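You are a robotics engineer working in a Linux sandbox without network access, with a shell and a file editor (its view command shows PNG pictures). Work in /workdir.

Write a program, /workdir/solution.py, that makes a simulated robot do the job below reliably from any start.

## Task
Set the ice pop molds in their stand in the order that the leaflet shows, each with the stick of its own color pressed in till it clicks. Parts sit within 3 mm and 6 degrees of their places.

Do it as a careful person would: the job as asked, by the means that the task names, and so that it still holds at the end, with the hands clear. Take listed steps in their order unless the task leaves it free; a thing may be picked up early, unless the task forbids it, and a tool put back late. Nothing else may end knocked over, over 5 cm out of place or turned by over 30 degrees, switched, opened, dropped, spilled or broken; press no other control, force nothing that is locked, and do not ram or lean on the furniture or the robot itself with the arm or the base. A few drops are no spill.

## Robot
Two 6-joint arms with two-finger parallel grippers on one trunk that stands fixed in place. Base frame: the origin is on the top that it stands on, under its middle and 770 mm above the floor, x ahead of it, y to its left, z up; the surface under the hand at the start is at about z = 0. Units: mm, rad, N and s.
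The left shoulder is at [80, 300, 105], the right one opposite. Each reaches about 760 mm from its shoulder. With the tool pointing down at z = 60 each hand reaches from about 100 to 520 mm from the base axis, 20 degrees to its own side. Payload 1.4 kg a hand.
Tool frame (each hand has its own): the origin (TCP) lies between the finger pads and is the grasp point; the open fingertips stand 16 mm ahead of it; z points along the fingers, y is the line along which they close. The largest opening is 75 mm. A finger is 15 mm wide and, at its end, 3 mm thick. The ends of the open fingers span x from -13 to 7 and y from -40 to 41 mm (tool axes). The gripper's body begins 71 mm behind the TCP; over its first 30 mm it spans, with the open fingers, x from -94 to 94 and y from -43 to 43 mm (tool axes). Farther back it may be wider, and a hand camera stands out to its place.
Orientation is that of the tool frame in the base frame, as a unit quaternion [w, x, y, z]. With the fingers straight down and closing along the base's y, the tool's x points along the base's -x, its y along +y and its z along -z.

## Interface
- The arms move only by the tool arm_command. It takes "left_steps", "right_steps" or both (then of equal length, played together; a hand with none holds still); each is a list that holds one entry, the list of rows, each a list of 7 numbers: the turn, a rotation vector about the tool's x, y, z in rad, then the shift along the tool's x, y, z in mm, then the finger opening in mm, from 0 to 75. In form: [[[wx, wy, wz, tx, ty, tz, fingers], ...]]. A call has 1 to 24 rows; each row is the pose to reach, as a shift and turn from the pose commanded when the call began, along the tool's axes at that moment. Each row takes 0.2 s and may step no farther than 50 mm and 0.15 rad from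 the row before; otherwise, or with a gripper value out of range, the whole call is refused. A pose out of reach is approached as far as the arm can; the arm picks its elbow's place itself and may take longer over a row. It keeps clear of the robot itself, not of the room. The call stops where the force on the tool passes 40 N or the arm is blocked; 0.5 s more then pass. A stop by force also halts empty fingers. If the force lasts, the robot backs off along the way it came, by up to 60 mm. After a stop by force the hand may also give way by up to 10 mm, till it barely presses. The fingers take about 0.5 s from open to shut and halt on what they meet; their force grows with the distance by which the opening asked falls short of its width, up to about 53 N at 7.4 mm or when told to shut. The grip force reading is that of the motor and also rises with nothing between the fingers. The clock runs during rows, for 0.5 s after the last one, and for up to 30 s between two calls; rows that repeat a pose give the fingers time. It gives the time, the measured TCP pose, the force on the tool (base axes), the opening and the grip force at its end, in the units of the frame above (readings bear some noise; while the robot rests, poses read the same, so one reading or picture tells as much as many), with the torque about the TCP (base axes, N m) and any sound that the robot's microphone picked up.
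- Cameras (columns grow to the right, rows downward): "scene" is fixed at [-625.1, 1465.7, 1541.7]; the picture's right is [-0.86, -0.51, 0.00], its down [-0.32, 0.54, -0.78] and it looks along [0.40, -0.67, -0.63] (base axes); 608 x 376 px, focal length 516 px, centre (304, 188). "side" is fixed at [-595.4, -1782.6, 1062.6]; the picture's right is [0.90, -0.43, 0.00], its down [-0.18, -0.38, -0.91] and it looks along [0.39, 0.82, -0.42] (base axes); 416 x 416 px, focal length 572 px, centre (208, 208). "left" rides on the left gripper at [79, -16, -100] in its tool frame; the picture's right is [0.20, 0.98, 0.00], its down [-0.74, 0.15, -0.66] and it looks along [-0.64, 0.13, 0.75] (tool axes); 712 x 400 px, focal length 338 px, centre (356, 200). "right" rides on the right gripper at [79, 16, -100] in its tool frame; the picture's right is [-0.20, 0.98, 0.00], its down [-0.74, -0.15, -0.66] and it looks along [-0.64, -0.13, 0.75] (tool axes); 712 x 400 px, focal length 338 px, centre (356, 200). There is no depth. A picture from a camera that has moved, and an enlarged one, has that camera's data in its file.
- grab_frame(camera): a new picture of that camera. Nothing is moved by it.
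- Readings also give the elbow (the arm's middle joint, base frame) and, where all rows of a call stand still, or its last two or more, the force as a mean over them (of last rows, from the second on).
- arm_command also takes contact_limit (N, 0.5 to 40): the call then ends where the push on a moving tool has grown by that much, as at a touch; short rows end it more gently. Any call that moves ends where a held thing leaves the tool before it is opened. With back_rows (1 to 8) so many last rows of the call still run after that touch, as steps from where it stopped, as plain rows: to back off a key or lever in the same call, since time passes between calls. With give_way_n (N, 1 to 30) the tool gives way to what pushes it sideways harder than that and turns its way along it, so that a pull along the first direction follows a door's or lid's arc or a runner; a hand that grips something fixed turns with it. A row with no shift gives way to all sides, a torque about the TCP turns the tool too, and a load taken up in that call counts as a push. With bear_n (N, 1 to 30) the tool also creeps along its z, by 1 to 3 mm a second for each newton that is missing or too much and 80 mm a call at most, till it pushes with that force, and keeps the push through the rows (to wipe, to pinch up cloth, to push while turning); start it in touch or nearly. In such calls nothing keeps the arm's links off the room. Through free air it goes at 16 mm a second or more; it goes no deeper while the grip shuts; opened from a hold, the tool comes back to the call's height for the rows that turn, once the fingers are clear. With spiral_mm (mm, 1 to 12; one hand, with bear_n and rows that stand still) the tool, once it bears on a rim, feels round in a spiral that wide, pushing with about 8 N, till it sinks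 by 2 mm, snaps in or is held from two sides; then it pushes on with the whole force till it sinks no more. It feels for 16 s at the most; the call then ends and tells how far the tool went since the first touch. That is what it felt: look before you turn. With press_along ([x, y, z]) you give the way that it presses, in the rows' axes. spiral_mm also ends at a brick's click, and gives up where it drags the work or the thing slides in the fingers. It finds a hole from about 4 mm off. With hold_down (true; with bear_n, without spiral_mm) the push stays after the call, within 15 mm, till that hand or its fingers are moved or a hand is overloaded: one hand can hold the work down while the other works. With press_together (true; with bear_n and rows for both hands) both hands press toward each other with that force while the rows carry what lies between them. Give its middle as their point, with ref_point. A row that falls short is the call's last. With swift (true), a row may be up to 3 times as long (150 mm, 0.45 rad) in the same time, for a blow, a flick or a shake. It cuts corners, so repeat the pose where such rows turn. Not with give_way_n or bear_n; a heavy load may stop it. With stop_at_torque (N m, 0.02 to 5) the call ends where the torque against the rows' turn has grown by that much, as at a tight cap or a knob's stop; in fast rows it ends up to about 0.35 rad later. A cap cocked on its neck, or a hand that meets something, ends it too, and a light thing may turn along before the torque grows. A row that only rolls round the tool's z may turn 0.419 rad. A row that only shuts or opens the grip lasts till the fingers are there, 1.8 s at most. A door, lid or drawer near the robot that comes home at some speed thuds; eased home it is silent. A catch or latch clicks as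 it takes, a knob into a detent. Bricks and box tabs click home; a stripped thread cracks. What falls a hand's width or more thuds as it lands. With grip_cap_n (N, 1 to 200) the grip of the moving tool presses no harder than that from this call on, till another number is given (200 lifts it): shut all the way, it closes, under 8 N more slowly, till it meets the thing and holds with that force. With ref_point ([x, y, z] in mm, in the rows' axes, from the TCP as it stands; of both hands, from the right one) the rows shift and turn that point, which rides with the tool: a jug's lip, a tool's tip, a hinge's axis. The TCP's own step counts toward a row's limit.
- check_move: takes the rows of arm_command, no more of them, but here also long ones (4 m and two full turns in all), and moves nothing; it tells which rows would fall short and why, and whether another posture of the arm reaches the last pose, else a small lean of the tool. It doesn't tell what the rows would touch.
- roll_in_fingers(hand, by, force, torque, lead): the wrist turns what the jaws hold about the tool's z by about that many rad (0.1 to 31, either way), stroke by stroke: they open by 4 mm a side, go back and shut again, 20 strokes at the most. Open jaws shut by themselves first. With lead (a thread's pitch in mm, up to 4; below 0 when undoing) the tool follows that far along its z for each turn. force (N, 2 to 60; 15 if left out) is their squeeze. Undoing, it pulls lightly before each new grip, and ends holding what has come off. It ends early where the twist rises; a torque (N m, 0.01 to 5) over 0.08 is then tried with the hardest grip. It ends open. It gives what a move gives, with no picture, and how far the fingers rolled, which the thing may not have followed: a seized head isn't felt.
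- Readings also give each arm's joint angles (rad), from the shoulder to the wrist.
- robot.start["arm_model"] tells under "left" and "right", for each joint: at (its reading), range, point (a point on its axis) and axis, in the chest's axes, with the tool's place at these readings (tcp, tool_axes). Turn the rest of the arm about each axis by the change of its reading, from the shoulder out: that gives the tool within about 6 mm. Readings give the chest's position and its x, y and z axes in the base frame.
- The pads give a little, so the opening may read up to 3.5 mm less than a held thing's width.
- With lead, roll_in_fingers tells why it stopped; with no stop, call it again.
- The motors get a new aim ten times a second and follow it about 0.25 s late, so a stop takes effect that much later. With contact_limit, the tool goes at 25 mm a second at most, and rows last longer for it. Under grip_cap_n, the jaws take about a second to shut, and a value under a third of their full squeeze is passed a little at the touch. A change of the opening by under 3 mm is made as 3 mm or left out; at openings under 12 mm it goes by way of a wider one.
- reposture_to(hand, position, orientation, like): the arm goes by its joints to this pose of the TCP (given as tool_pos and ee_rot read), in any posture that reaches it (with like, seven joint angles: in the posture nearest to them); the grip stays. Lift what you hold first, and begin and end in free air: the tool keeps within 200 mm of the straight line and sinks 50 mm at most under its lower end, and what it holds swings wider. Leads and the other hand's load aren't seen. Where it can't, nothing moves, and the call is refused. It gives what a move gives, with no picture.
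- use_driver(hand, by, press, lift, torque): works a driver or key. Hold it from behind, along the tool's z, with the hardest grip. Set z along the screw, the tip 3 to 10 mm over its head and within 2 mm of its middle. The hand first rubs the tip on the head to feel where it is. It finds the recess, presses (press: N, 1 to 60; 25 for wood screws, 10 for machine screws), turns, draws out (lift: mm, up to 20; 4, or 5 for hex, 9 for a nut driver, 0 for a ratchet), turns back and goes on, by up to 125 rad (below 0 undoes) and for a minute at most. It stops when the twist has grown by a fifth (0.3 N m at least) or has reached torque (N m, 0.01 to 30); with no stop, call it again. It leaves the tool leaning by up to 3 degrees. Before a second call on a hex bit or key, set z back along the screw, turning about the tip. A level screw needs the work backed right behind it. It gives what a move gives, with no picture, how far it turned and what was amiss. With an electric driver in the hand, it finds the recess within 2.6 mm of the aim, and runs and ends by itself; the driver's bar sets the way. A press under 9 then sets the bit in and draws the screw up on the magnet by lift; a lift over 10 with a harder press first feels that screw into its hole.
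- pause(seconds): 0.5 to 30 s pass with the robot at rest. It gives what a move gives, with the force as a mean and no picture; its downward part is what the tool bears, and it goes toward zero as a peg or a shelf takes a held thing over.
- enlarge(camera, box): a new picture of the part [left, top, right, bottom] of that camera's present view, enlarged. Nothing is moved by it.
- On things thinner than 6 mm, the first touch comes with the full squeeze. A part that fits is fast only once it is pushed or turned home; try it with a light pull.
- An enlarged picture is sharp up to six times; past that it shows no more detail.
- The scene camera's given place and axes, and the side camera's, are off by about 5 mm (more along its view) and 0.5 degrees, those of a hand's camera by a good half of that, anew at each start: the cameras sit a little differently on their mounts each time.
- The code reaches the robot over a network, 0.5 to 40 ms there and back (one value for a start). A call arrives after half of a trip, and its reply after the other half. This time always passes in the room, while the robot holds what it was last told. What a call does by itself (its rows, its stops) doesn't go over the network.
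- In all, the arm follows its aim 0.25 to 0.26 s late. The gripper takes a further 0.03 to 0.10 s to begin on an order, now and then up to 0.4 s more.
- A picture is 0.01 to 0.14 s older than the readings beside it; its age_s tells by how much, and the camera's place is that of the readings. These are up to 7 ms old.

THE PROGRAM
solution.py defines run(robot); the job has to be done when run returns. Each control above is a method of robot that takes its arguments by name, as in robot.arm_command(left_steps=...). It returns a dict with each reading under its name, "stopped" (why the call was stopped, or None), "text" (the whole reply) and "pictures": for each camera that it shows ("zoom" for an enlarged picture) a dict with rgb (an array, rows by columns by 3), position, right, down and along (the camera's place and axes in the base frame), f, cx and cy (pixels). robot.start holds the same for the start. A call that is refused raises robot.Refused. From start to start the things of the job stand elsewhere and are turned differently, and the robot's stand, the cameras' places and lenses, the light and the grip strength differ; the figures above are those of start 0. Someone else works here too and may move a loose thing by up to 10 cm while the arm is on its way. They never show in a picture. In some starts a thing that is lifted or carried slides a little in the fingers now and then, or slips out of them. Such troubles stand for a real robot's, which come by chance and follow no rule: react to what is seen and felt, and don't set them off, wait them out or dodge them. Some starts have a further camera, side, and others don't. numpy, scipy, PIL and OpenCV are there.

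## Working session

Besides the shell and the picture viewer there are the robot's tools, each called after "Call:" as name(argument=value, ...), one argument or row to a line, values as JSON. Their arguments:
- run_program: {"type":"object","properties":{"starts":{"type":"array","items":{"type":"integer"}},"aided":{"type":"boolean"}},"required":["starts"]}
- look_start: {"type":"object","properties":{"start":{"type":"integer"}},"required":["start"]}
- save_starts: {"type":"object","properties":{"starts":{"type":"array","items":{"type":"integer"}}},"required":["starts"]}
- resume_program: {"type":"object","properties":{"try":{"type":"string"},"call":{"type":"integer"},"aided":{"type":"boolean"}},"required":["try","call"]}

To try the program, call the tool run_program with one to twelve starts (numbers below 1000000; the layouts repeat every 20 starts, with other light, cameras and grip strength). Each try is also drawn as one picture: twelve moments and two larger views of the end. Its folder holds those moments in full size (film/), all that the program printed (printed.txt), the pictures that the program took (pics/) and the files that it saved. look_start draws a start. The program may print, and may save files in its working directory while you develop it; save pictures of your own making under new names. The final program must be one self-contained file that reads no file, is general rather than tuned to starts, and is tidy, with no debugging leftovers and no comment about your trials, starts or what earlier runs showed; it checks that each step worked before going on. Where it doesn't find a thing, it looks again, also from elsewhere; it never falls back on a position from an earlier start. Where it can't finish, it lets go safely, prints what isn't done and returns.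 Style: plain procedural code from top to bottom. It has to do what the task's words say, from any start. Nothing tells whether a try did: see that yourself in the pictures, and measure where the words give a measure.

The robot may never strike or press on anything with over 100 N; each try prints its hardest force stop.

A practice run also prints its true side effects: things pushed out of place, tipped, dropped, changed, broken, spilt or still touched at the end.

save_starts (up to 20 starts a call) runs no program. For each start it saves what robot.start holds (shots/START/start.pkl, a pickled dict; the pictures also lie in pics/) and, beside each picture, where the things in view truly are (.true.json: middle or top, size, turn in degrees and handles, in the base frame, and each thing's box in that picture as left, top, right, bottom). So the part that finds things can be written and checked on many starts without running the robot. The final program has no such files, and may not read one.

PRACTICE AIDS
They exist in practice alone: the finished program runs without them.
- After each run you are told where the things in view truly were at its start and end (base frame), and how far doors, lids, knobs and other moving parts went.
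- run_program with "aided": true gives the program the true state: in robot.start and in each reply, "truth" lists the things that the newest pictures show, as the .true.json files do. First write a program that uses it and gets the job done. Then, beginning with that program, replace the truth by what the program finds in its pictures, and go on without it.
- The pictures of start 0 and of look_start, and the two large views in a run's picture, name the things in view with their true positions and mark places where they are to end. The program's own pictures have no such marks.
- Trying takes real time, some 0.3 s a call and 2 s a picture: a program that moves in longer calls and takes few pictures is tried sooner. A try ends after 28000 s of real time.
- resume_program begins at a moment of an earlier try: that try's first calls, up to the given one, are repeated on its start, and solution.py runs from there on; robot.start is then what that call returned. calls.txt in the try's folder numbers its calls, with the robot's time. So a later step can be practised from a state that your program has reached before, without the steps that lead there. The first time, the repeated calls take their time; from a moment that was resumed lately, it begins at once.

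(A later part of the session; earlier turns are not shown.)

```bash
cd /workdir && cat src/1_base.py src/2_*.py
```

```text
"""Set ice pop molds in their stand as the leaflet shows and click each one's stick in.

The hand cameras fit outline models to what they see. One Kalman filter holds the
things' poses together with each arm's reading errors, so moves are made in true
coordinates. Poses are 4 x 4 matrices; lengths are in mm.
"""
from itertools import combinations, product
from types import SimpleNamespace

import cv2
import numpy as np
from scipy.spatial import ConvexHull
from scipy.spatial.transform import Rotation

HANDS = {"left": 1, "right": -1}
JOINTS = [0, 1, 3, 4, 5, 6]
DEG = np.pi / 180
UP = np.array([0.0, 0.0, 1.0])

# Hue, half width of the hue band and least saturation of each colour.
COLOURS = {
    "red": (0, 7, 0.35), "orange": (23, 10, 0.64), "yellow": (48, 11, 0.4),
    "green": (108, 28, 0.2), "teal": (176, 22, 0.22), "blue": (223, 14, 0.4),
    "purple": (277, 26, 0.2), "pink": (332, 20, 0.2),
}

# A part's frame lies in the middle of its top, y along its wide side, z up.
MAT_Z = 9.0
LENGTH = {"mold": 88.0, "stick": 106.0}
STANDING_Z = {"mold": MAT_Z + 88.0, "stick": MAT_Z + 110.0}
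COLLAR = 10.0
TRAY = 45.0
MIDDLE = np.array([0.0, 0.0, -35.0])
# The turns, in degrees, in which a part comes to rest on a flat top.
RESTING = {"mold": [(0, 0, 0), (0, 86, 0), (85, 0, 0), (0, 180, 0)],
           "stick": [(0, 107, 0), (114, 0, 0)]}
PLATE_Z = MAT_Z + 86.0
HOLES = [np.array([x, y, 0.0]) for x in (30, -30) for y in (99, 33, -33, -99)]


class Trouble(Exception):
    """A step did not work out."""


# ---------------------------------------------------------------- geometry

def turn(vector):
    return cv2.Rodrigues(np.array(vector, float))[0]


def turn_vector(matrix):
    return Rotation.from_matrix(matrix).as_rotvec()


def pose(rotation=np.eye(3), place=(0, 0, 0)):
    result = np.eye(4)
    result[:3, :3], result[:3, 3] = rotation, place
    return result


def shift(x, y, z):
    return pose(place=(x, y, z))


def inverse(frame):
    return pose(frame[:3, :3].T, -frame[:3, :3].T @ frame[:3, 3])


def carried(frame, points):
    return np.asarray(points, float) @ frame[:3, :3].T + frame[:3, 3]


def nudged(frame, change):
    """The frame shifted by change[:3] and turned about its origin by change[3:]."""
    return pose(turn(change[3:]) @ frame[:3, :3], frame[:3, 3] + change[:3])


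def gap(start, end):
    """The change that nudges start onto end."""
    return np.r_[end[:3, 3] - start[:3, 3], turn_vector(end[:3, :3] @ start[:3, :3].T)]


def turned_about(frame, pivot, vector):
    rotation = turn(vector)
    return pose(rotation, pivot - rotation @ pivot) @ frame


def pointing(place, heading, tilt):
    """A tool pose whose fingers lean by tilt from straight down toward heading (degrees)."""
    down = np.diag([-1.0, 1.0, -1.0])
    return pose(turn([0, 0, heading * DEG]) @ turn([0, -tilt * DEG, 0]) @ down, place)


def lean_of(frame):
    return np.arccos(np.clip(frame[2, 2], -1, 1)) / DEG


def ring(depth, width, radius, z):
    """Corners of a rounded rectangle, counterclockwise."""
    angles = np.concatenate([np.linspace(k, k + 1, 5) for k in range(4)]) * np.pi / 2
    signs = np.repeat([(1, 1), (-1, 1), (-1, -1), (1, -1)], 5, axis=0)
    flat = signs * [depth / 2 - radius, width / 2 - radius]
    flat = flat + radius * np.c_[np.cos(angles), np.sin(angles)]
    return np.c_[flat, np.full(20, z)]


def solid(*rings):
    return np.vstack([ring(*sizes) for sizes in rings])


# Each part is a list of convex solids.
SHAPES = {
    "mold": [
        solid((27.6, 47, 8, 0), (29, 49, 8.8, -1.5), (29, 49, 8.8, -COLLAR)),
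        solid((24, 42.6, 7.7, -COLLAR), (17.7, 34.7, 4.6, -88)),
    ],
    "stick": [
        solid((8.8, 17.6, 4, 0), (12.2, 22, 4.4, -3), (12.2, 22, 4.4, -25), (11, 17, 3, -41)),
        solid((32, 52, 8.4, -36.7), (33, 53, 8.9, -38), (33, 53, 8.9, -41), (22, 42, 6, -TRAY)),
        solid((4, 11.7, 1, -TRAY), (4, 11.7, 1, -102), (3, 7, 1, -106)),
    ],
}
STAND_BOX = solid((120.6, 288.4, 6.5, 0), (120.6, 288.4, 6.5, MAT_Z - PLATE_Z))


def finger_solids(opening):
    """Both fingers as convex solids in the tool frame."""
    sections = [
        [(back, 0, z), (front, 0, z), (outer, thick, z), (back, 2, z)]
        for z, back, front, outer, thick in (
            (14.4, -5.3, 6.7, 6.7, 2.6), (-12.7, -26, 7, 7, 7.2),
            (-50.1, -48.8, 9, 2.4, 27), (-69, -60, 7.3, 7.3, 30.5))
    ]
    pieces = [np.vstack(sections[:2]), np.vstack(sections[1:])]
    return [(piece + [0, opening / 2, 0]) * [1, side, 1] for side in (1, -1) for piece in pieces]


# ---------------------------------------------------------------- the arms and their errors

# Per arm: joint offsets, joint sag per N m, shift and turn of its foot, and of its camera.
ARM_SPREAD = np.r_[
    np.array([0.7, 0.7, 0.8, 2.5, 2.0, 2.5, 0.01, 0.07, 0.15, 0.2, 0.2, 0.01]) * DEG,
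    15, 7, 8, 0.5 * DEG, DEG, 0.5 * DEG, 0.3, 0.3, 0.3, [0.35 * DEG] * 3]
ARM_SAG = np.array([0, 0.04, 0, 0.3, 0.25, 0]) * DEG
LINK_KG = np.array([1.3, 1.0, 0.4, 0.4, 0.7])
PLAY = np.r_[[0.6] * 3, [0.22 * DEG] * 3]
# Room kept at both ends of each joint's range; an arm at full stretch is read poorly.
JOINT_MARGIN = np.array([[0.05, 0.05, 0.55, 0.05, 0.05, 0.05], [-0.05] * 6]).T


def picture_pose(picture):
    axes = np.array([picture["right"], picture["down"], picture["along"]]).T
    return pose(Rotation.from_matrix(axes).as_matrix(), picture["position"])


def read_pose(reply, hand):
    rotation = Rotation.from_quat(np.roll(reply[hand + "_ee_rot"], -1))
    return pose(rotation.as_matrix(), reply[hand + "_tool_pos"])


def new_arm(start, hand, first_index):
    model = start["arm_model"][hand]
    chest = pose(np.array(start["chest axes"]).T, start["chest position"])
    axes = np.array(model["axis"])[JOINTS] @ chest[:3, :3].T
    tool_axes = Rotation.from_matrix(np.array(model["tool_axes"]).T).as_matrix()
    stated_mount = inverse(read_pose(start, hand)) @ picture_pose(start["pictures"][hand])
    return SimpleNamespace(
        hand=hand, side=HANDS[hand], rest=np.array(model["at"])[JOINTS],
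        limits=np.array(model["range"])[JOINTS] + JOINT_MARGIN,
        axes=axes / np.linalg.norm(axes, axis=1)[:, None],
        points=carried(chest, np.array(model["point"])[JOINTS]),
        tool=chest @ pose(tool_axes, model["tcp"]),
        stated_mount=stated_mount, mount=stated_mount,
        errors=np.r_[np.zeros(6), ARM_SAG, np.zeros(12)],
        index=np.arange(first_index, first_index + 24),
        opening=75.0, held=None, aim=None, parked=False, knows_stand=False)


def chain(arm, angles):
    """The tool pose at these joint angles, with each joint's axis and a point on it."""
    rotation, place, axes, points = np.eye(3), np.zeros(3), [], []
    for axis, point, angle in zip(arm.axes, arm.points, angles - arm.rest):
        axes.append(rotation @ axis)
        points.append(rotation @ point + place)
        rotation = rotation @ turn(axis * angle)
        place = points[-1] - rotation @ point
    return pose(rotation, place) @ arm.tool, np.array(axes), np.array(points)


def gravity_torques(tool, axes, points):
    middles = np.array([(points[1] + points[2]) / 2, (points[2] + points[3]) / 2,
                        points[4], points[5], carried(tool, (-40, 0, -100))])
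    beyond = np.triu(np.ones((6, 5)), -1) * LINK_KG
    levers = beyond @ middles - beyond.sum(1)[:, None] * points
    return (axes * np.cross(levers, -9.81e-3 * UP)).sum(1)


def true_tool(arm, angles, errors):
    torques = gravity_torques(*chain(arm, angles))
    tool = chain(arm, angles + errors[:6] + errors[6:12] * torques)[0]
    return shift(*errors[12:15]) @ turned_about(tool, arm.points[0], errors[15:18])


def true_mount(arm, errors):
    return pose(turn(errors[21:]), errors[18:21]) @ arm.mount


def camera_slopes(arm, angles):
    """How the camera's pose changes with each of the arm's errors."""
    tool, axes, points = chain(arm, angles)
    place = (tool @ arm.mount)[:3, 3]
    joints = np.c_[np.cross(axes, place - points), axes].T
    foot = np.eye(6)
    foot[:3, 3:] = np.cross(np.eye(3), place - points[0]).T
    sag = joints * gravity_torques(tool, axes, points)
    mount = np.kron(np.eye(2), tool[:3, :3])
    mount[:3, 3:] = np.cross(tool[:3, :3].T, place - tool[:3, 3]).T
    return np.c_[joints, sag, foot, mount]


def solve_joints(arm, goal, errors=None):
    """Joint readings that give this pose as read or, with errors, in truth; None if none do."""
    angles = arm.rest.copy()
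    offset = goal[:3, 3] - arm.points[0]
    angles[0] = np.arctan2(offset[1], offset[0]) * arm.axes[0, 2]
    wanted = goal
    for _ in range(1 if errors is None else 3):
        for _ in range(25):
            tool, axes, points = chain(arm, angles)
            miss = gap(tool, wanted) * [1, 1, 1, 200, 200, 200]
            if np.abs(miss).max() < 0.02:
                break
            slopes = np.c_[np.cross(axes, tool[:3, 3] - points), 200 * axes].T
            step = np.linalg.solve(slopes.T @ slopes + np.eye(6), slopes.T @ miss)
            angles += step * min(1, 0.4 / np.abs(step).max())
        else:
            return None
        if errors is not None:
            wanted = tool @ inverse(true_tool(arm, angles, errors)) @ goal
    return angles


def reach(arm, goal, room=0.0):
    """Joint readings for a true pose, or None where that leaves a joint too little room."""
    angles = solve_joints(arm, goal, arm.errors)
    if angles is None:
        return None
    inside = np.minimum(angles - arm.limits[:, 0], arm.limits[:, 1] - angles)
    return angles if inside.min() > room else None


def lean_to_reach(arm, goal, pivot, most=40):
    """The goal leaned away from the shoulder about pivot, no more than it takes to reach it."""
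    outward = (goal[:3, 3] - arm.points[0]) * [1, 1, 0]
    axis = np.cross(outward, UP) / np.linalg.norm(outward)
    for lean in np.arange(0, most + 0.1, 1.5):
        leaned = turned_about(goal, pivot, axis * lean * DEG)
        if reach(arm, leaned) is not None:
            return leaned
    return None


def joint_readings(job, arm, as_read=None):
    angles = solve_joints(arm, read_pose(job.reply, arm.hand) if as_read is None else as_read)
    return np.array(job.reply[arm.hand + "_joint angles"])[JOINTS] if angles is None else angles


def tool_now(job, arm):
    return true_tool(arm, joint_readings(job, arm), arm.errors)
```

```bash
cd /workdir && cat src/3_see.py
```

```text
# ---------------------------------------------------------------- outlines in pictures

def balanced(rgb):
    """The picture with its colour cast taken out, judged by its greyish parts."""
    image = rgb.astype(np.float32)
    pixels = image[::4, ::4].reshape(-1, 3)
    pixels = pixels[(pixels.max(1) > 30) & (pixels.max(1) < 245)]
    gains = np.ones(3, np.float32)
    for limit in (0.25, 0.15, 0.1):
        scaled = pixels * gains
        grey = pixels[np.ptp(scaled, axis=1) < limit * scaled.max(1)]
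        if len(grey) > 200:
            gains = np.median(grey.mean(1, keepdims=True) / grey, axis=0)
    return np.minimum(image * gains, 255)


def new_view(picture, camera, mount, opening):
    """A picture prepared for measuring: colour maps, and a mask of the hand's own fingers."""
    image = balanced(picture["rgb"])
    smooth = cv2.GaussianBlur(image, (0, 0), 0.6)
    hue, saturation, value = cv2.split(cv2.cvtColor(smooth / 255, cv2.COLOR_RGB2HSV))
    lit = np.clip(saturation * value / 0.04 - 1, 0, 1)
    lavender = (np.abs(hue - 300) < 16) & (saturation < 0.35) & (value > 0.55)  # Pink in glare.
    hue[lavender], saturation[lavender] = 320, 1.6 * saturation[lavender]
    maps = {}
    for colour, (middle, width, least) in COLOURS.items():
        in_band = np.clip((width + 2 - np.abs((hue - middle + 180) % 360 - 180)) / 4, 0, 1)
        maps[colour] = in_band * np.clip((saturation - least) / 0.12 + 0.5, 0, 1) * lit
    view = SimpleNamespace(
        image=image, maps=maps, value=value,
        grey=np.log(smooth.min(2) + 20), camera=camera, focal=picture["f"],
        centre=np.array([picture["cx"], picture["cy"]]) - 0.5,
        hidden=np.zeros(hue.shape, np.uint8))
    view.coloured = cv2.dilate((sum(maps.values()) > 0.5).astype(np.uint8), np.ones((5, 5)))
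    paint(view.hidden, [hull_of(view, mount, piece) for piece in finger_solids(opening)], 2)
    view.hidden[330:] = 1
    return view


def depths(camera, points):
    return (points - camera[:3, 3]) @ camera[:3, 2]


def project(view, camera, points):
    local = (points - camera[:3, 3]) @ camera[:3, :3]
    return local[..., :2] / np.maximum(local[..., 2:], 5) * view.focal + view.centre


def ray(view, pixel):
    return view.camera[:3, :3] @ np.r_[(np.array(pixel) - view.centre) / view.focal, 1]


def hull_of(view, camera, points):
    return cv2.convexHull(project(view, camera, points).astype(np.float32))[:, 0]


def paint(mask, hulls, rim=0):
    for hull in hulls:
        corners = np.round(np.clip(hull, -3000, 3000) * 8).astype(np.int32)
        cv2.fillConvexPoly(mask, corners, 1, shift=3)
        if rim:
            cv2.polylines(mask, [corners], True, 1, 2 * rim + 1, shift=3)
    return mask


def sample(image, pixels):
    pixels = pixels.astype(np.float32)
    return cv2.remap(image, pixels[..., 0], pixels[..., 1], cv2.INTER_LINEAR,
                     borderMode=cv2.BORDER_REPLICATE)


def in_sight(mask, pixels):
    """Which pixels lie in the picture and off the mask."""
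    limits = np.array(mask.shape[::-1]) - 5
    inside = ((pixels > 4) & (pixels < limits)).all(1)
    columns, rows = np.round(pixels[inside]).astype(int).T
    inside[inside] = mask[rows, columns] == 0
    return inside


def beyond_hull(hull, pixels):
    """How far pixels lie outside a convex outline (below zero inside)."""
    sides = np.roll(hull, -1, axis=0) - hull
    normals = sides[:, ::-1] * [1, -1] / (np.linalg.norm(sides, axis=1)[:, None] + 1e-9)
    return (pixels @ normals.T - (hull * normals).sum(1)).max(1)


def outline(view, camera, corners, step=4.0):
    """Points along a convex solid's outline, with their pixels and outward normals."""
    flat = project(view, camera, corners)
    first = cv2.convexHull(flat.astype(np.float32), returnPoints=False).ravel()
    second = np.roll(first, -1)
    sides = flat[second] - flat[first]
    lengths = np.linalg.norm(sides, axis=1) + 1e-9
    ends = np.cumsum(lengths)
    along = np.arange(step / 2, min(ends[-1], 5000), step)
    side = np.searchsorted(ends, along)
    share = 1 - (ends[side] - along) / lengths[side]
    near, far = (np.maximum(depths(camera, corners[end[side]]), 5) for end in (first, second))
    weight = (share * near / (share * near + (1 - share) * far))[:, None]
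    points = corners[first[side]] * (1 - weight) + corners[second[side]] * weight
    normals = sides[side][:, ::-1] * [1, -1] / lengths[side, None]
    return points, flat[first[side]] + sides[side] * share[:, None], normals


def silhouette(view, camera, solids, others=()):
    """The outline of several solids together, less what runs inside the other hulls."""
    hulls = [hull_of(view, camera, piece) for piece in solids]
    pieces = []
    for k, piece in enumerate(solids):
        points, pixels, normals = outline(view, camera, piece)
        keep = np.ones(len(points), bool)
        for hull in hulls[:k] + hulls[k + 1:] + list(others):
            keep &= beyond_hull(hull, pixels) > 1.5
        pieces.append((points[keep], pixels[keep], normals[keep]))
    return [np.concatenate(column) for column in zip(*pieces)]


def profiles(image, pixels, normals, span):
    steps = np.arange(-span, span + 0.5)
    return sample(image, pixels[:, None] + steps[:, None] * normals[:, None])


def peak(values, index):
    """Where each row peaks near its index, to a fraction of a step."""
    rows = np.arange(len(values))
    before, at, after = (values[rows, index + k] for k in (-1, 0, 1))
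    bend = np.minimum(before - 2 * at + after, -1e-6)
    return index + np.clip(0.5 * (before - after) / bend, -0.7, 0.7)


def colour_edges(view, colour, pixels, normals, span):
    """How far along each normal the colour ends, and whether it clearly does."""
    member = profiles(view.maps[colour], pixels, normals, span + 4)
    three = (member[:, :-2] + member[:, 1:-1] + member[:, 2:]) / 3
    drop = three[:, 1:-5] - three[:, 5:-1]
    best = np.argmax(drop * (1 - 0.3 * np.linspace(-1, 1, 2 * span + 1) ** 2), axis=1)
    shades = profiles(view.image, pixels, normals, span + 3)
    contrast = np.linalg.norm(shades[:, 2:] - shades[:, :-2], axis=2)
    rows = np.arange(len(pixels))
    sharpest = best + 1 + np.argmax(contrast[rows[:, None], best[:, None] + [1, 2, 3]], axis=1)
    return peak(contrast, sharpest) - span - 2, drop[rows, best] > 0.35


def shade_edges(grey, pixels, normals, span):
    """How far along each normal the picture turns darker, and whether it clearly does."""
    shades = profiles(grey, pixels, normals, span + 2)
    drop = shades[:, :-2] - shades[:, 2:]
    score = np.minimum(drop, 0.3 + 0.2 * drop)[:, 1:-1]
    best = 1 + np.argmax(score * (1 - 0.5 * np.linspace(-1, 1, 2 * span + 1) ** 2), axis=1)
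    return peak(drop, best) - span - 1, drop[np.arange(len(pixels)), best] > 0.08


def edge_slopes(view, camera, points, normals, origin):
    """How far outline points move along their normals as their body is nudged about origin."""
    local = (points - camera[:3, 3]) @ camera[:3, :3]
    slopes = np.c_[normals, -(normals * local[:, :2]).sum(1) / local[:, 2]]
    slopes = slopes * (view.focal / local[:, 2:]) @ camera[:3, :3].T
    return np.c_[slopes, np.cross(points - origin, slopes)]


def edge_weights(offsets, clear, span):
    """Robust weights; a wide search is trusted less."""
    return clear / (1 + (offsets / max(0.8, span / 3)) ** 2) / max(1.5, span / 3) ** 2


def agreeing(view, camera, points, offsets, clear):
    """Which outline points have their edge within a millimetre."""
    return clear & (np.abs(offsets) < np.maximum(1.6, view.focal / depths(camera, points)))


def fit_body(views, start, spread, edges_in, spans):
    """Fit one body's pose to its edges; spread is the covariance of the start's error."""
    change = np.zeros(6)
    for span in spans:
        frame, gain, pull, agreed = nudged(start, change), np.zeros((6, 6)), np.zeros(6), []
        for view in views:
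            points, normals, offsets, clear = edges_in(view, frame, span)
            agreed += list(agreeing(view, view.camera, points, offsets, clear))
            slopes = edge_slopes(view, view.camera, points, normals, frame[:3, 3])
            weighted = slopes.T * edge_weights(offsets, clear, span)
            gain, pull = gain + weighted @ slopes, pull + weighted @ offsets
        change = np.linalg.solve(np.eye(6) + spread @ gain, spread @ (pull + gain @ change))
    return sum(agreed) / max(len(agreed), 20 * len(views)), nudged(start, change)


NO_EDGES = np.zeros((0, 3)), np.zeros((0, 2)), np.zeros(0), np.zeros(0, bool)


def calibrate_mount(arm, picture, opening):
    """Find where the camera truly sits from the outline of the open fingers."""
    view = new_view(picture, arm.mount, arm.mount, opening)
    dark = np.log(cv2.GaussianBlur(view.image.max(2), (0, 0), 0.6) + 60)

    def edges_in(view, frame, span):
        solids = [carried(frame, piece) for piece in finger_solids(opening)]
        points, pixels, normals = silhouette(view, view.camera, solids)
        keep = pixels[:, 1] < 265
        offsets, clear = shade_edges(-dark, pixels[keep], normals[keep], span)
        return points[keep], normals[keep], offsets, clear

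    spread = np.diag(np.r_[[3.0] * 3, [0.15 * DEG] * 3] ** 2)
    spans = (24, 20, 16, 12, 9, 6, 4, 3, 3)
    share, fingers = fit_body([view], np.eye(4), spread, edges_in, spans)
    if share > 0.6:
        arm.mount = inverse(fingers) @ arm.mount
    return share > 0.6


def stand_outline(view, camera, frame):
    """Edge points of the plate and its holes; the normals point off the plate's face."""
    rims = [outline(view, camera, carried(frame, STAND_BOX[:20]), 5.0)]
    if depths(camera, carried(frame, STAND_BOX[:20])).min() < 10:
        corners = carried(frame, STAND_BOX[:20])
        sides = np.roll(corners, -1, axis=0) - corners
        long = np.flatnonzero(np.linalg.norm(sides, axis=1) > 50)
        points = np.vstack([corners[k] + np.linspace(0, 1, 60)[:, None] * sides[k] for k in long])
        ahead = np.repeat(sides[long], 60, axis=0) * 0.001
        keep = depths(camera, points) > 30
        pixels = project(view, camera, points[keep])
        along = project(view, camera, (points + ahead)[keep]) - pixels
        normals = along[:, ::-1] * [-1, 1] / np.linalg.norm(along, axis=1)[:, None]
        rims = [(points[keep], pixels, normals)]
    for hole in HOLES:
        lips = [carried(frame, hole + ring(*sizes))
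                for sizes in ((24.2, 43.6, 7.8, -0.9), (26, 45.4, 8.7, 0))]
        if depths(camera, lips[0]).min() > 30:
            for lip, other in (lips, lips[::-1]):
                points, pixels, normals = outline(view, camera, lip)
                keep = beyond_hull(hull_of(view, camera, other), pixels) < 0
                rims.append((points[keep], pixels[keep], -normals[keep]))
    return [np.concatenate(column) for column in zip(*rims)]


def stand_edges(view, camera, frame, span, hidden):
    points, pixels, normals = stand_outline(view, camera, frame)
    keep = in_sight(hidden | view.coloured, pixels) & (depths(camera, points) < 420)
    if not keep.any():
        return NO_EDGES
    return points[keep], normals[keep], *shade_edges(view.grey, pixels[keep], normals[keep], span)


def behind_stand(job, camera, points):
    """Which points the stand hides, or blurs with their mirror image in its plate."""
    if "stand" not in job.things:
        return np.zeros(len(points), bool)
    to_stand = inverse(job.things["stand"])
    starts = carried(to_stand, points)
    ways = carried(to_stand, camera[:3, 3]) - starts + 1e-9
    low, high = (STAND_BOX.min(0) - starts) / ways, (STAND_BOX.max(0) + 2 * UP - starts) / ways
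    enter, leave = np.minimum(low, high).max(1), np.maximum(low, high).min(1)
    return (enter < leave) & (leave > 0) & (enter < 1)


def shown_solids(name, frame, in_hand=False):
    """A part's solids, without the blade of a stick that stands in something."""
    solids = SHAPES[name[1]]
    if name[1] == "stick" and not in_hand and lean_of(frame) < 30:
        solids = solids[:2]
    return [carried(frame, piece) for piece in solids]


def part_edges(job, view, camera, name, frame, span, hidden, others=(), in_hand=False):
    solids = shown_solids(name, frame, in_hand)
    if depths(camera, np.vstack(solids)).min() < 20:
        return NO_EDGES
    points, pixels, normals = silhouette(view, camera, solids, others)
    keep = in_sight(hidden, pixels)
    if not in_hand:
        keep &= ~behind_stand(job, camera, points)
    if name[1] == "stick":
        keep &= depths(frame, points) < -2.5  # The handle's top glares.
    if not keep.any():
        return NO_EDGES
    points, pixels, normals = points[keep], pixels[keep], normals[keep]
    offsets, clear = colour_edges(view, name[0], pixels, normals, span)
    clear &= in_sight(hidden, pixels + normals * offsets[:, None])
    return points, normals, offsets, clear


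def part_hulls(view, camera, name, frame, in_hand=False):
    return [hull_of(view, camera, piece) for piece in shown_solids(name, frame, in_hand)
            if depths(camera, piece).min() > 10]
```

```bash
cd /workdir && cat src/4_map.py
```

```text
# ---------------------------------------------------------------- the map of things

NAMES = ["stand"] + [(colour, kind) for kind in SHAPES for colour in COLOURS]
STATES = 48 + 6 * len(NAMES)
WIDE = (26, 22, 17, 12, 8, 5, 3, 3)


def new_job(robot):
    arms = {hand: new_arm(robot.start, hand, 24 * k) for k, hand in enumerate(HANDS)}
    covariance = np.diag(np.r_[ARM_SPREAD, ARM_SPREAD, np.zeros(STATES - 48)] ** 2)
    return SimpleNamespace(
        robot=robot, reply=robot.start, arms=arms, covariance=covariance, things={}, rails={},
        last_seen={}, blocked=[], readings=[], order=None, snaps=0, stand_moved=False,
        done=set(), clicked=set(), lost=set(), stuck=set())


def spread_of(across, up, lean, spin):
    return np.diag(np.array([across, across, up, lean * DEG, lean * DEG, spin * DEG]) ** 2)


def index_of(name):
    return 48 + 6 * NAMES.index(name) + np.arange(6)


def remember(job, name, frame, spread):
    """Put a thing on the map, forgetting what was known of it."""
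    index = index_of(name)
    job.covariance[index] = job.covariance[:, index] = 0
    job.covariance[np.ix_(index, index)] = spread
    job.things[name] = frame


def remember_on(job, name, frame, base, spread):
    """Put a thing on the map that rests on another and shares its errors."""
    remember(job, name, frame, spread)
    link = np.eye(STATES)
    link[np.ix_(index_of(name), index_of(base))] = np.eye(6)
    lever = frame[:3, 3] - job.things[base][:3, 3]
    link[np.ix_(index_of(name)[:3], index_of(base)[3:])] = np.cross(np.eye(3), lever).T
    job.covariance = link @ job.covariance @ link.T


def forget(job, name):
    if name in job.things:
        job.last_seen[name] = carried(job.things.pop(name), MIDDLE)
    job.done.discard(name)


def twin_of(name):
    return name[0], "stick" if name[1] == "mold" else "mold"


def measure_things(job, view, camera, frames, span):
    """The edges of all mapped things in the view, nearer ones hiding those behind."""
    distance = {name: np.linalg.norm(frame[:3, 3] - camera[:3, 3])
                for name, frame in frames.items() if name != "stand"}
    hulls = {name: part_hulls(view, camera, name, frames[name]) for name in distance}
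    hidden, edges = view.hidden.copy(), {}
    for name in sorted(distance, key=distance.get):
        twin = hulls.get(twin_of(name), ())
        if distance[name] < 400 and hulls[name]:
            edges[name] = part_edges(job, view, camera, name, frames[name], span, hidden, twin)
        paint(hidden, hulls[name], 2)
    if "stand" in frames:
        edges["stand"] = stand_edges(view, camera, frames["stand"], span, view.hidden)
    return {name: found for name, found in edges.items() if len(found[0]) >= 8}


def fit_map(job, arm, view, spans, ignored):
    """Fit the camera and all mapped things to a view together; the map stays as it is."""
    prior = np.zeros((STATES + 6, STATES + 6))
    prior[:STATES, :STATES], prior[STATES:, STATES:] = job.covariance, np.diag(PLAY ** 2)
    to_camera = np.zeros((6, STATES + 6))
    to_camera[:, arm.index], to_camera[:, STATES:] = camera_slopes(arm, view.angles), np.eye(6)
    change = np.zeros(STATES + 6)
    for span in (*spans, None):
        errors = arm.errors + change[arm.index]
        camera = true_tool(arm, view.angles, errors) @ true_mount(arm, errors)
        camera = nudged(camera, change[STATES:])
        frames = {name: nudged(frame, change[index_of(name)]) for name, frame in job.things.items()}
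        edges = measure_things(job, view, camera, frames, span or 3)
        if span is None:
            break
        gain, pull = np.zeros_like(prior), np.zeros(STATES + 6)
        for name, (points, normals, offsets, clear) in edges.items():
            if name not in ignored:
                slopes = -edge_slopes(view, camera, points, normals, camera[:3, 3]) @ to_camera
                slopes[:, index_of(name)] = edge_slopes(
                    view, camera, points, normals, frames[name][:3, 3])
                weighted = slopes.T * edge_weights(offsets, clear, span)
                gain += weighted @ slopes
                pull += weighted @ offsets
        posterior = np.linalg.solve(np.eye(STATES + 6) + prior @ gain, prior)
        change = posterior @ (pull + gain @ change)
    seen = {name: (agreeing(view, camera, points, offsets, clear).mean(), len(points))
            for name, (points, _, offsets, clear) in edges.items()}
    return SimpleNamespace(errors=errors, camera=camera, frames=frames, seen=seen, change=change,
                           covariance=(posterior + posterior.T)[:STATES, :STATES] / 2)


def fits(name, share):
    return share > (0.4 if name == "stand" else 0.55)


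def track(job, arm, view, spans=(10, 7, 5, 3, 3)):
    """Update the map from a view. Things that don't match their outline don't count."""
    fit = fit_map(job, arm, view, spans, ())
    misfits = [name for name, (share, _) in fit.seen.items() if not fits(name, share)]
    if misfits:
        fit = fit_map(job, arm, view, spans, misfits)
    job.covariance = fit.covariance
    for other in job.arms.values():
        other.errors = other.errors + fit.change[other.index]
    job.things = fit.frames
    view.camera, view.seen = fit.camera, fit.seen


def confirmed(view, name, least=25):
    share, count = view.seen.get(name, (0, 0))
    return count >= least and fits(name, share)


def missed(view, name):
    """Whether a thing should show well in the view, and doesn't."""
    share, count = view.seen.get(name, (0, 0))
    return (count >= 50 and share < 0.25) or (count >= 20 and share < 0.1)


def stand_support(job, view):
    seen = [(0.5, 60)] + [view.seen[name] for name in ["stand", *job.done] if name in view.seen]
    return sum(share * count for share, count in seen) / sum(count for _, count in seen)


def stand_missed(job, view):
    """Whether the view speaks against the outlines of the stand and of the parts in it."""
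    return stand_support(job, view) < 0.33


def take_view(job, arm):
    picture = job.robot.grab_frame(camera=arm.hand)["pictures"][arm.hand]
    angles = joint_readings(job, arm, picture_pose(picture) @ inverse(arm.stated_mount))
    mount = true_mount(arm, arm.errors)
    camera = true_tool(arm, angles, arm.errors) @ mount
    view = new_view(picture, camera, mount, job.reply[arm.hand + "_gripper_width"])
    view.angles, view.seen, view.mount = angles, {}, mount
    if arm.held is not None:
        view.fingers = view.hidden.copy()
        paint(view.hidden, part_hulls(view, mount, arm.held.name, arm.held.pose, True), 4)
    return view


# ---------------------------------------------------------------- finding things

SCALE = 3  # Shapes are matched in pictures this many times smaller.


def shrunk(image):
    return cv2.blur(image.astype(np.float32), (SCALE, SCALE))[::SCALE, ::SCALE]


def colour_patches(job, view, name):
    """Patches of a part's colour that its twin doesn't explain, and where it could show at all."""
    covered, twin = view.hidden.copy(), twin_of(name)
    if twin in job.things:
        paint(covered, part_hulls(view, view.camera, twin, job.things[twin]), 3)
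    unclear = sum(view.maps[colour] for colour in COLOURS if colour != name[0]) > 0.5
    unclear |= (view.value > 0.93) & (view.maps[name[0]] <= 0.5)
    free = ((view.maps[name[0]] > 0.5) & (covered == 0)).astype(np.uint8)
    count, labels, stats, middles = cv2.connectedComponentsWithStats(
        cv2.morphologyEx(free, cv2.MORPH_CLOSE, np.ones((7, 7))))
    areas = stats[:, cv2.CC_STAT_AREA]
    patches = [(shrunk(labels == label), middles[label])
               for label in 1 + np.argsort(-areas[1:])[:3] if areas[label] > 300]
    return patches, shrunk((covered == 0) * (1 - 0.7 * unclear))


def slide_outline(view, name, frame, patch, visible, slack=10):
    """Slide a part's outline over a patch; gives the best overlap and its middle's pixel then."""
    hulls = part_hulls(view, view.camera, name, frame)
    pixel = project(view, view.camera, carried(frame, MIDDLE))
    if len(hulls) < 2 or np.ptp(np.vstack(hulls), axis=0).max() > 600:
        return 0.0, pixel
    corner = np.floor(np.vstack(hulls).min(0) / SCALE).astype(int)
    size = np.ceil(np.vstack(hulls).max(0) / SCALE).astype(int) - corner + 1
    stencil = paint(np.zeros(size[::-1], np.uint8), [hull / SCALE - corner for hull in hulls])
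    window = np.float32([[1, 0, slack - corner[0]], [0, 1, slack - corner[1]]])
    covered, shown = (
        cv2.matchTemplate(cv2.warpAffine(image, window, tuple(size + 2 * slack)),
                          stencil.astype(np.float32), cv2.TM_CCORR) for image in (patch, visible))
    overlap = covered / (shown + patch.sum() - covered + 0.1 * (stencil.sum() - shown) + 1)
    row, column = np.unravel_index(np.argmax(overlap), overlap.shape)
    return overlap[row, column], pixel + SCALE * (np.array([column, row]) - slack)


def point_at_height(view, pixel, height):
    way = ray(view, pixel)
    distance = np.clip((height - view.camera[2, 3]) / min(way[2], -1e-3), 40, 700)
    return view.camera[:3, 3] + distance * way


def standing_match(job, view, name):
    """How well a standing part can cover a patch of its colour, and its pose then."""
    patches, visible = colour_patches(job, view, name)
    height, best = STANDING_Z[name[1]], (0.0, None)
    for patch, middle in patches:
        for spin in np.arange(-90, 90, 30) * DEG:
            overlap, pixel = 1.0, middle
            for _ in range(3):
                place = point_at_height(view, pixel, height + MIDDLE[2])
                frame = pose(turn(spin * UP), (*place[:2], height))
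                if overlap < 0.3 or np.linalg.norm(place - view.camera[:3, 3]) > 380:
                    break
                overlap, pixel = slide_outline(view, name, frame, patch, visible)
            else:
                best = max(best, (overlap, frame), key=lambda match: match[0])
    return best


def shows_plainly(view, fit, name):
    """Whether much of a part's outline is in the view, and matches."""
    share, count = fit.seen.get(name, (0, 0))
    whole = silhouette(view, fit.camera, shown_solids(name, fit.frames[name]))[0]
    return share > 0.6 and count > max(25, 0.44 * len(whole))


def update_parts(job, arm, view):
    """Drop the parts that are gone from their places, and map those that stand elsewhere."""
    job.stand_moved |= stand_missed(job, view)
    for name in NAMES[1:]:
        settled = name in job.done and (job.stand_moved or twin_of(name) in job.done)
        if not settled and missed(view, name):
            forget(job, name)
    certain = [*job.done, arm.held and arm.held.name]
    certain += [name for name in view.seen if confirmed(view, name, 8)]
    trial = SimpleNamespace(things=dict(job.things), covariance=job.covariance.copy())
    found, spans = {}, (14, 12, 10, 8, 6, 4, 3)
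    for colour in COLOURS:
        matches = [(*standing_match(job, view, (colour, kind)), (colour, kind))
                   for kind in SHAPES if (colour, kind) not in certain]
        overlap, frame, name = max(matches, key=lambda match: match[0], default=(0, None, None))
        if overlap > 0.55:
            found[name] = frame, spread_of(20, 0.3, 0.1 if name[1] == "mold" else 1, 15)
            remember(trial, name, *found[name])
    fit = fit_map(trial, arm, view, spans, ()) if found else None
    added = [name for name in found if shows_plainly(view, fit, name)]
    for name in added:
        remember(job, name, *found[name])
    if added:
        track(job, arm, view, (*spans, 3))
    job.rails.update({name: job.things[name] for name in added if name[1] == "stick"})


def meeting_point(views, pixels):
    """Where the rays through these pixels come closest to each other."""
    ways = [ray(view, pixel) for view, pixel in zip(views, pixels)]
    flats = [np.eye(3) - np.outer(way, way) / (way @ way) for way in ways]
    places = [flat @ view.camera[:3, 3] for flat, view in zip(flats, views)]
    return np.linalg.solve(sum(flats) + 1e-9 * np.eye(3), sum(places))


def all_attitudes():
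    for lean in np.arange(0, 181, 22.5) * DEG:
        for heading in np.linspace(0, 2 * np.pi, max(1, round(16 * np.sin(lean))), endpoint=False):
            for spin in np.arange(0, 180, 30) * DEG:
                yield turn(heading * UP) @ turn([0, lean, 0]) @ turn(spin * UP)


def levelled(kind, frame):
    """The nearest pose in which a part could rest on a flat top."""
    ups = [frame[:3, :3] @ (turn(np.array(attitude) * DEG)[2] * [side, side, 1])
           for attitude in RESTING[kind] for side in (1, -1)]
    up = max(ups, key=lambda way: way[2])
    return turned_about(frame, carried(frame, MIDDLE), np.cross(up, UP))


def free_pose(job, views, name, spot):
    """The pose of a part that lies near spot in any attitude, from several views, or None.

    A pose in a hole, at rest or on the map is preferred unless another fits clearly better.
    """
    used, masks, pixels = [], [], []
    for view in views:
        patches, visible = colour_patches(job, view, name)
        patches = [(patch, pixel) for patch, pixel in patches if np.linalg.norm(
            np.cross(ray(view, pixel), spot - view.camera[:3, 3])) < 80]
        if patches:
            used.append(view)
            masks.append((sum(patch for patch, _ in patches), visible))
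            pixels.append(patches[0][1])
    if len(used) < 2:
        return job.things.get(name)

    def matched(rotation, middle):
        frame = pose(rotation, middle - rotation @ MIDDLE)
        overlaps, slid = zip(*(slide_outline(view, name, frame, *mask)
                               for view, mask in zip(used, masks)))
        return np.mean(overlaps), rotation, meeting_point(used, slid)

    def edges_in(view, frame, span):
        return part_edges(job, view, view.camera, name, frame, span, view.blocked)

    def judged(start, spread, spans):
        share, frame = fit_body(used, start, spread, edges_in, spans)
        overlap = np.mean([slide_outline(view, name, frame, *mask, 0)[0]
                           for view, mask in zip(used, masks)])
        return share, overlap, frame

    middle = meeting_point(used, pixels)
    for view in used:
        view.blocked = view.hidden.copy()
        for other, frame in job.things.items():
            nearer = depths(view.camera, carried(frame, MIDDLE)) < depths(view.camera, middle) + 10
            if other not in ("stand", name) and (nearer or other == twin_of(name)):
                paint(view.blocked, part_hulls(view, view.camera, other, frame), 2)
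    for hole in HOLES if name[1] == "mold" else ():
        frame = job.things["stand"] @ shift(*(hole + COLLAR * UP))
        DBG(job, None, 'hole', share=judged(frame, spread_of(1, 0.3, 0.3, 1), (4, 3, 3))[0]) if np.linalg.norm((frame[:3, 3] - middle)[:2]) < 45 else 0
        if judged(frame, spread_of(1, 0.3, 0.3, 1), (4, 3, 3))[0] > 0.55:
            return frame
    matches = [matched(rotation, middle) for rotation in all_attitudes()]
    matches = [matched(*match[1:]) for match in sorted(matches, key=lambda match: -match[0])[:40]]
    share, overlap, frame = max(
        (judged(pose(rotation, middle - rotation @ MIDDLE), spread_of(8, 8, 12, 12),
                (12, 12, 9, 9, 6, 6, 4, 3, 3))
         for _, rotation, middle in sorted(matches, key=lambda match: -match[0])[:10]),
        key=lambda fit: fit[0] + fit[1])
    DBG(job, None, 'free', share=share, overlap=overlap, views=len(used), pose=fmt(frame), mid=carried(frame, (0, 0, -LENGTH[name[1]] / 2)), lean=lean_of(frame), truth=tru(job.reply, name))
    for start in (levelled(name[1], frame), job.things.get(name)):
        if start is not None:
            rival = judged(start, spread_of(3, 1.5, 0.3, 4), (8, 6, 4, 3, 3))
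            DBG(job, None, 'rival', share=rival[0], overlap=rival[1], lean=lean_of(rival[2]))
            if rival[0] + rival[1] > share + overlap - 0.1:
                share, overlap, frame = rival
    return frame if share > 0.55 and share + overlap > 1.1 else None


def find_stand(views):
    """Search the views, laid flat at the plate's height, for the pattern of its edges."""
    cell, origin = 2.0, np.array([60.0, -400.0])
    grid = np.stack(np.meshgrid(np.arange(270), np.arange(400), indexing="ij"), axis=2)
    floor = np.dstack([origin + cell * grid, np.full(grid.shape[:2], PLATE_Z)])
    slopes = np.zeros((*grid.shape[:2], 2), np.float32)
    for view in views:
        pixels = project(view, view.camera, floor)
        usable = in_sight(view.hidden | view.coloured, pixels.reshape(-1, 2)).reshape(grid.shape[:2])
        usable &= (depths(view.camera, floor) > 30) & (depths(view.camera, floor) < 400)
        flat = cv2.GaussianBlur(sample(view.grey, pixels), (0, 0), 1.0)
        change = np.dstack(np.gradient(flat))
        usable = cv2.erode(usable.astype(np.uint8), np.ones((3, 3)))
        slopes += change / (np.linalg.norm(change, axis=2) + 0.05)[..., None] * usable[..., None]
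    slopes = cv2.GaussianBlur(slopes, (0, 0), 1.0)
    best = -np.inf, None
    for spin in np.arange(-90, 90, 2) * DEG:
        rotation, stencil = turn([0, 0, spin]), np.zeros((165, 165), np.uint8)
        paint(stencil, [(STAND_BOX[:20] @ rotation.T)[:, 1::-1] / cell + 82])
        holes = [((hole + ring(24, 44, 8, 0)) @ rotation.T)[:, 1::-1] / cell + 82 for hole in HOLES]
        stencil = stencil - paint(np.zeros_like(stencil), holes)
        pattern = np.dstack(np.gradient(stencil.astype(np.float32)))
        scores = cv2.matchTemplate(slopes, pattern, cv2.TM_CCORR)
        corner = np.array(np.unravel_index(np.argmax(scores), scores.shape))
        if scores.max() > best[0]:
            best = scores.max(), pose(rotation, (*(origin + cell * (corner + 82)), PLATE_Z))
    return best[1]
```

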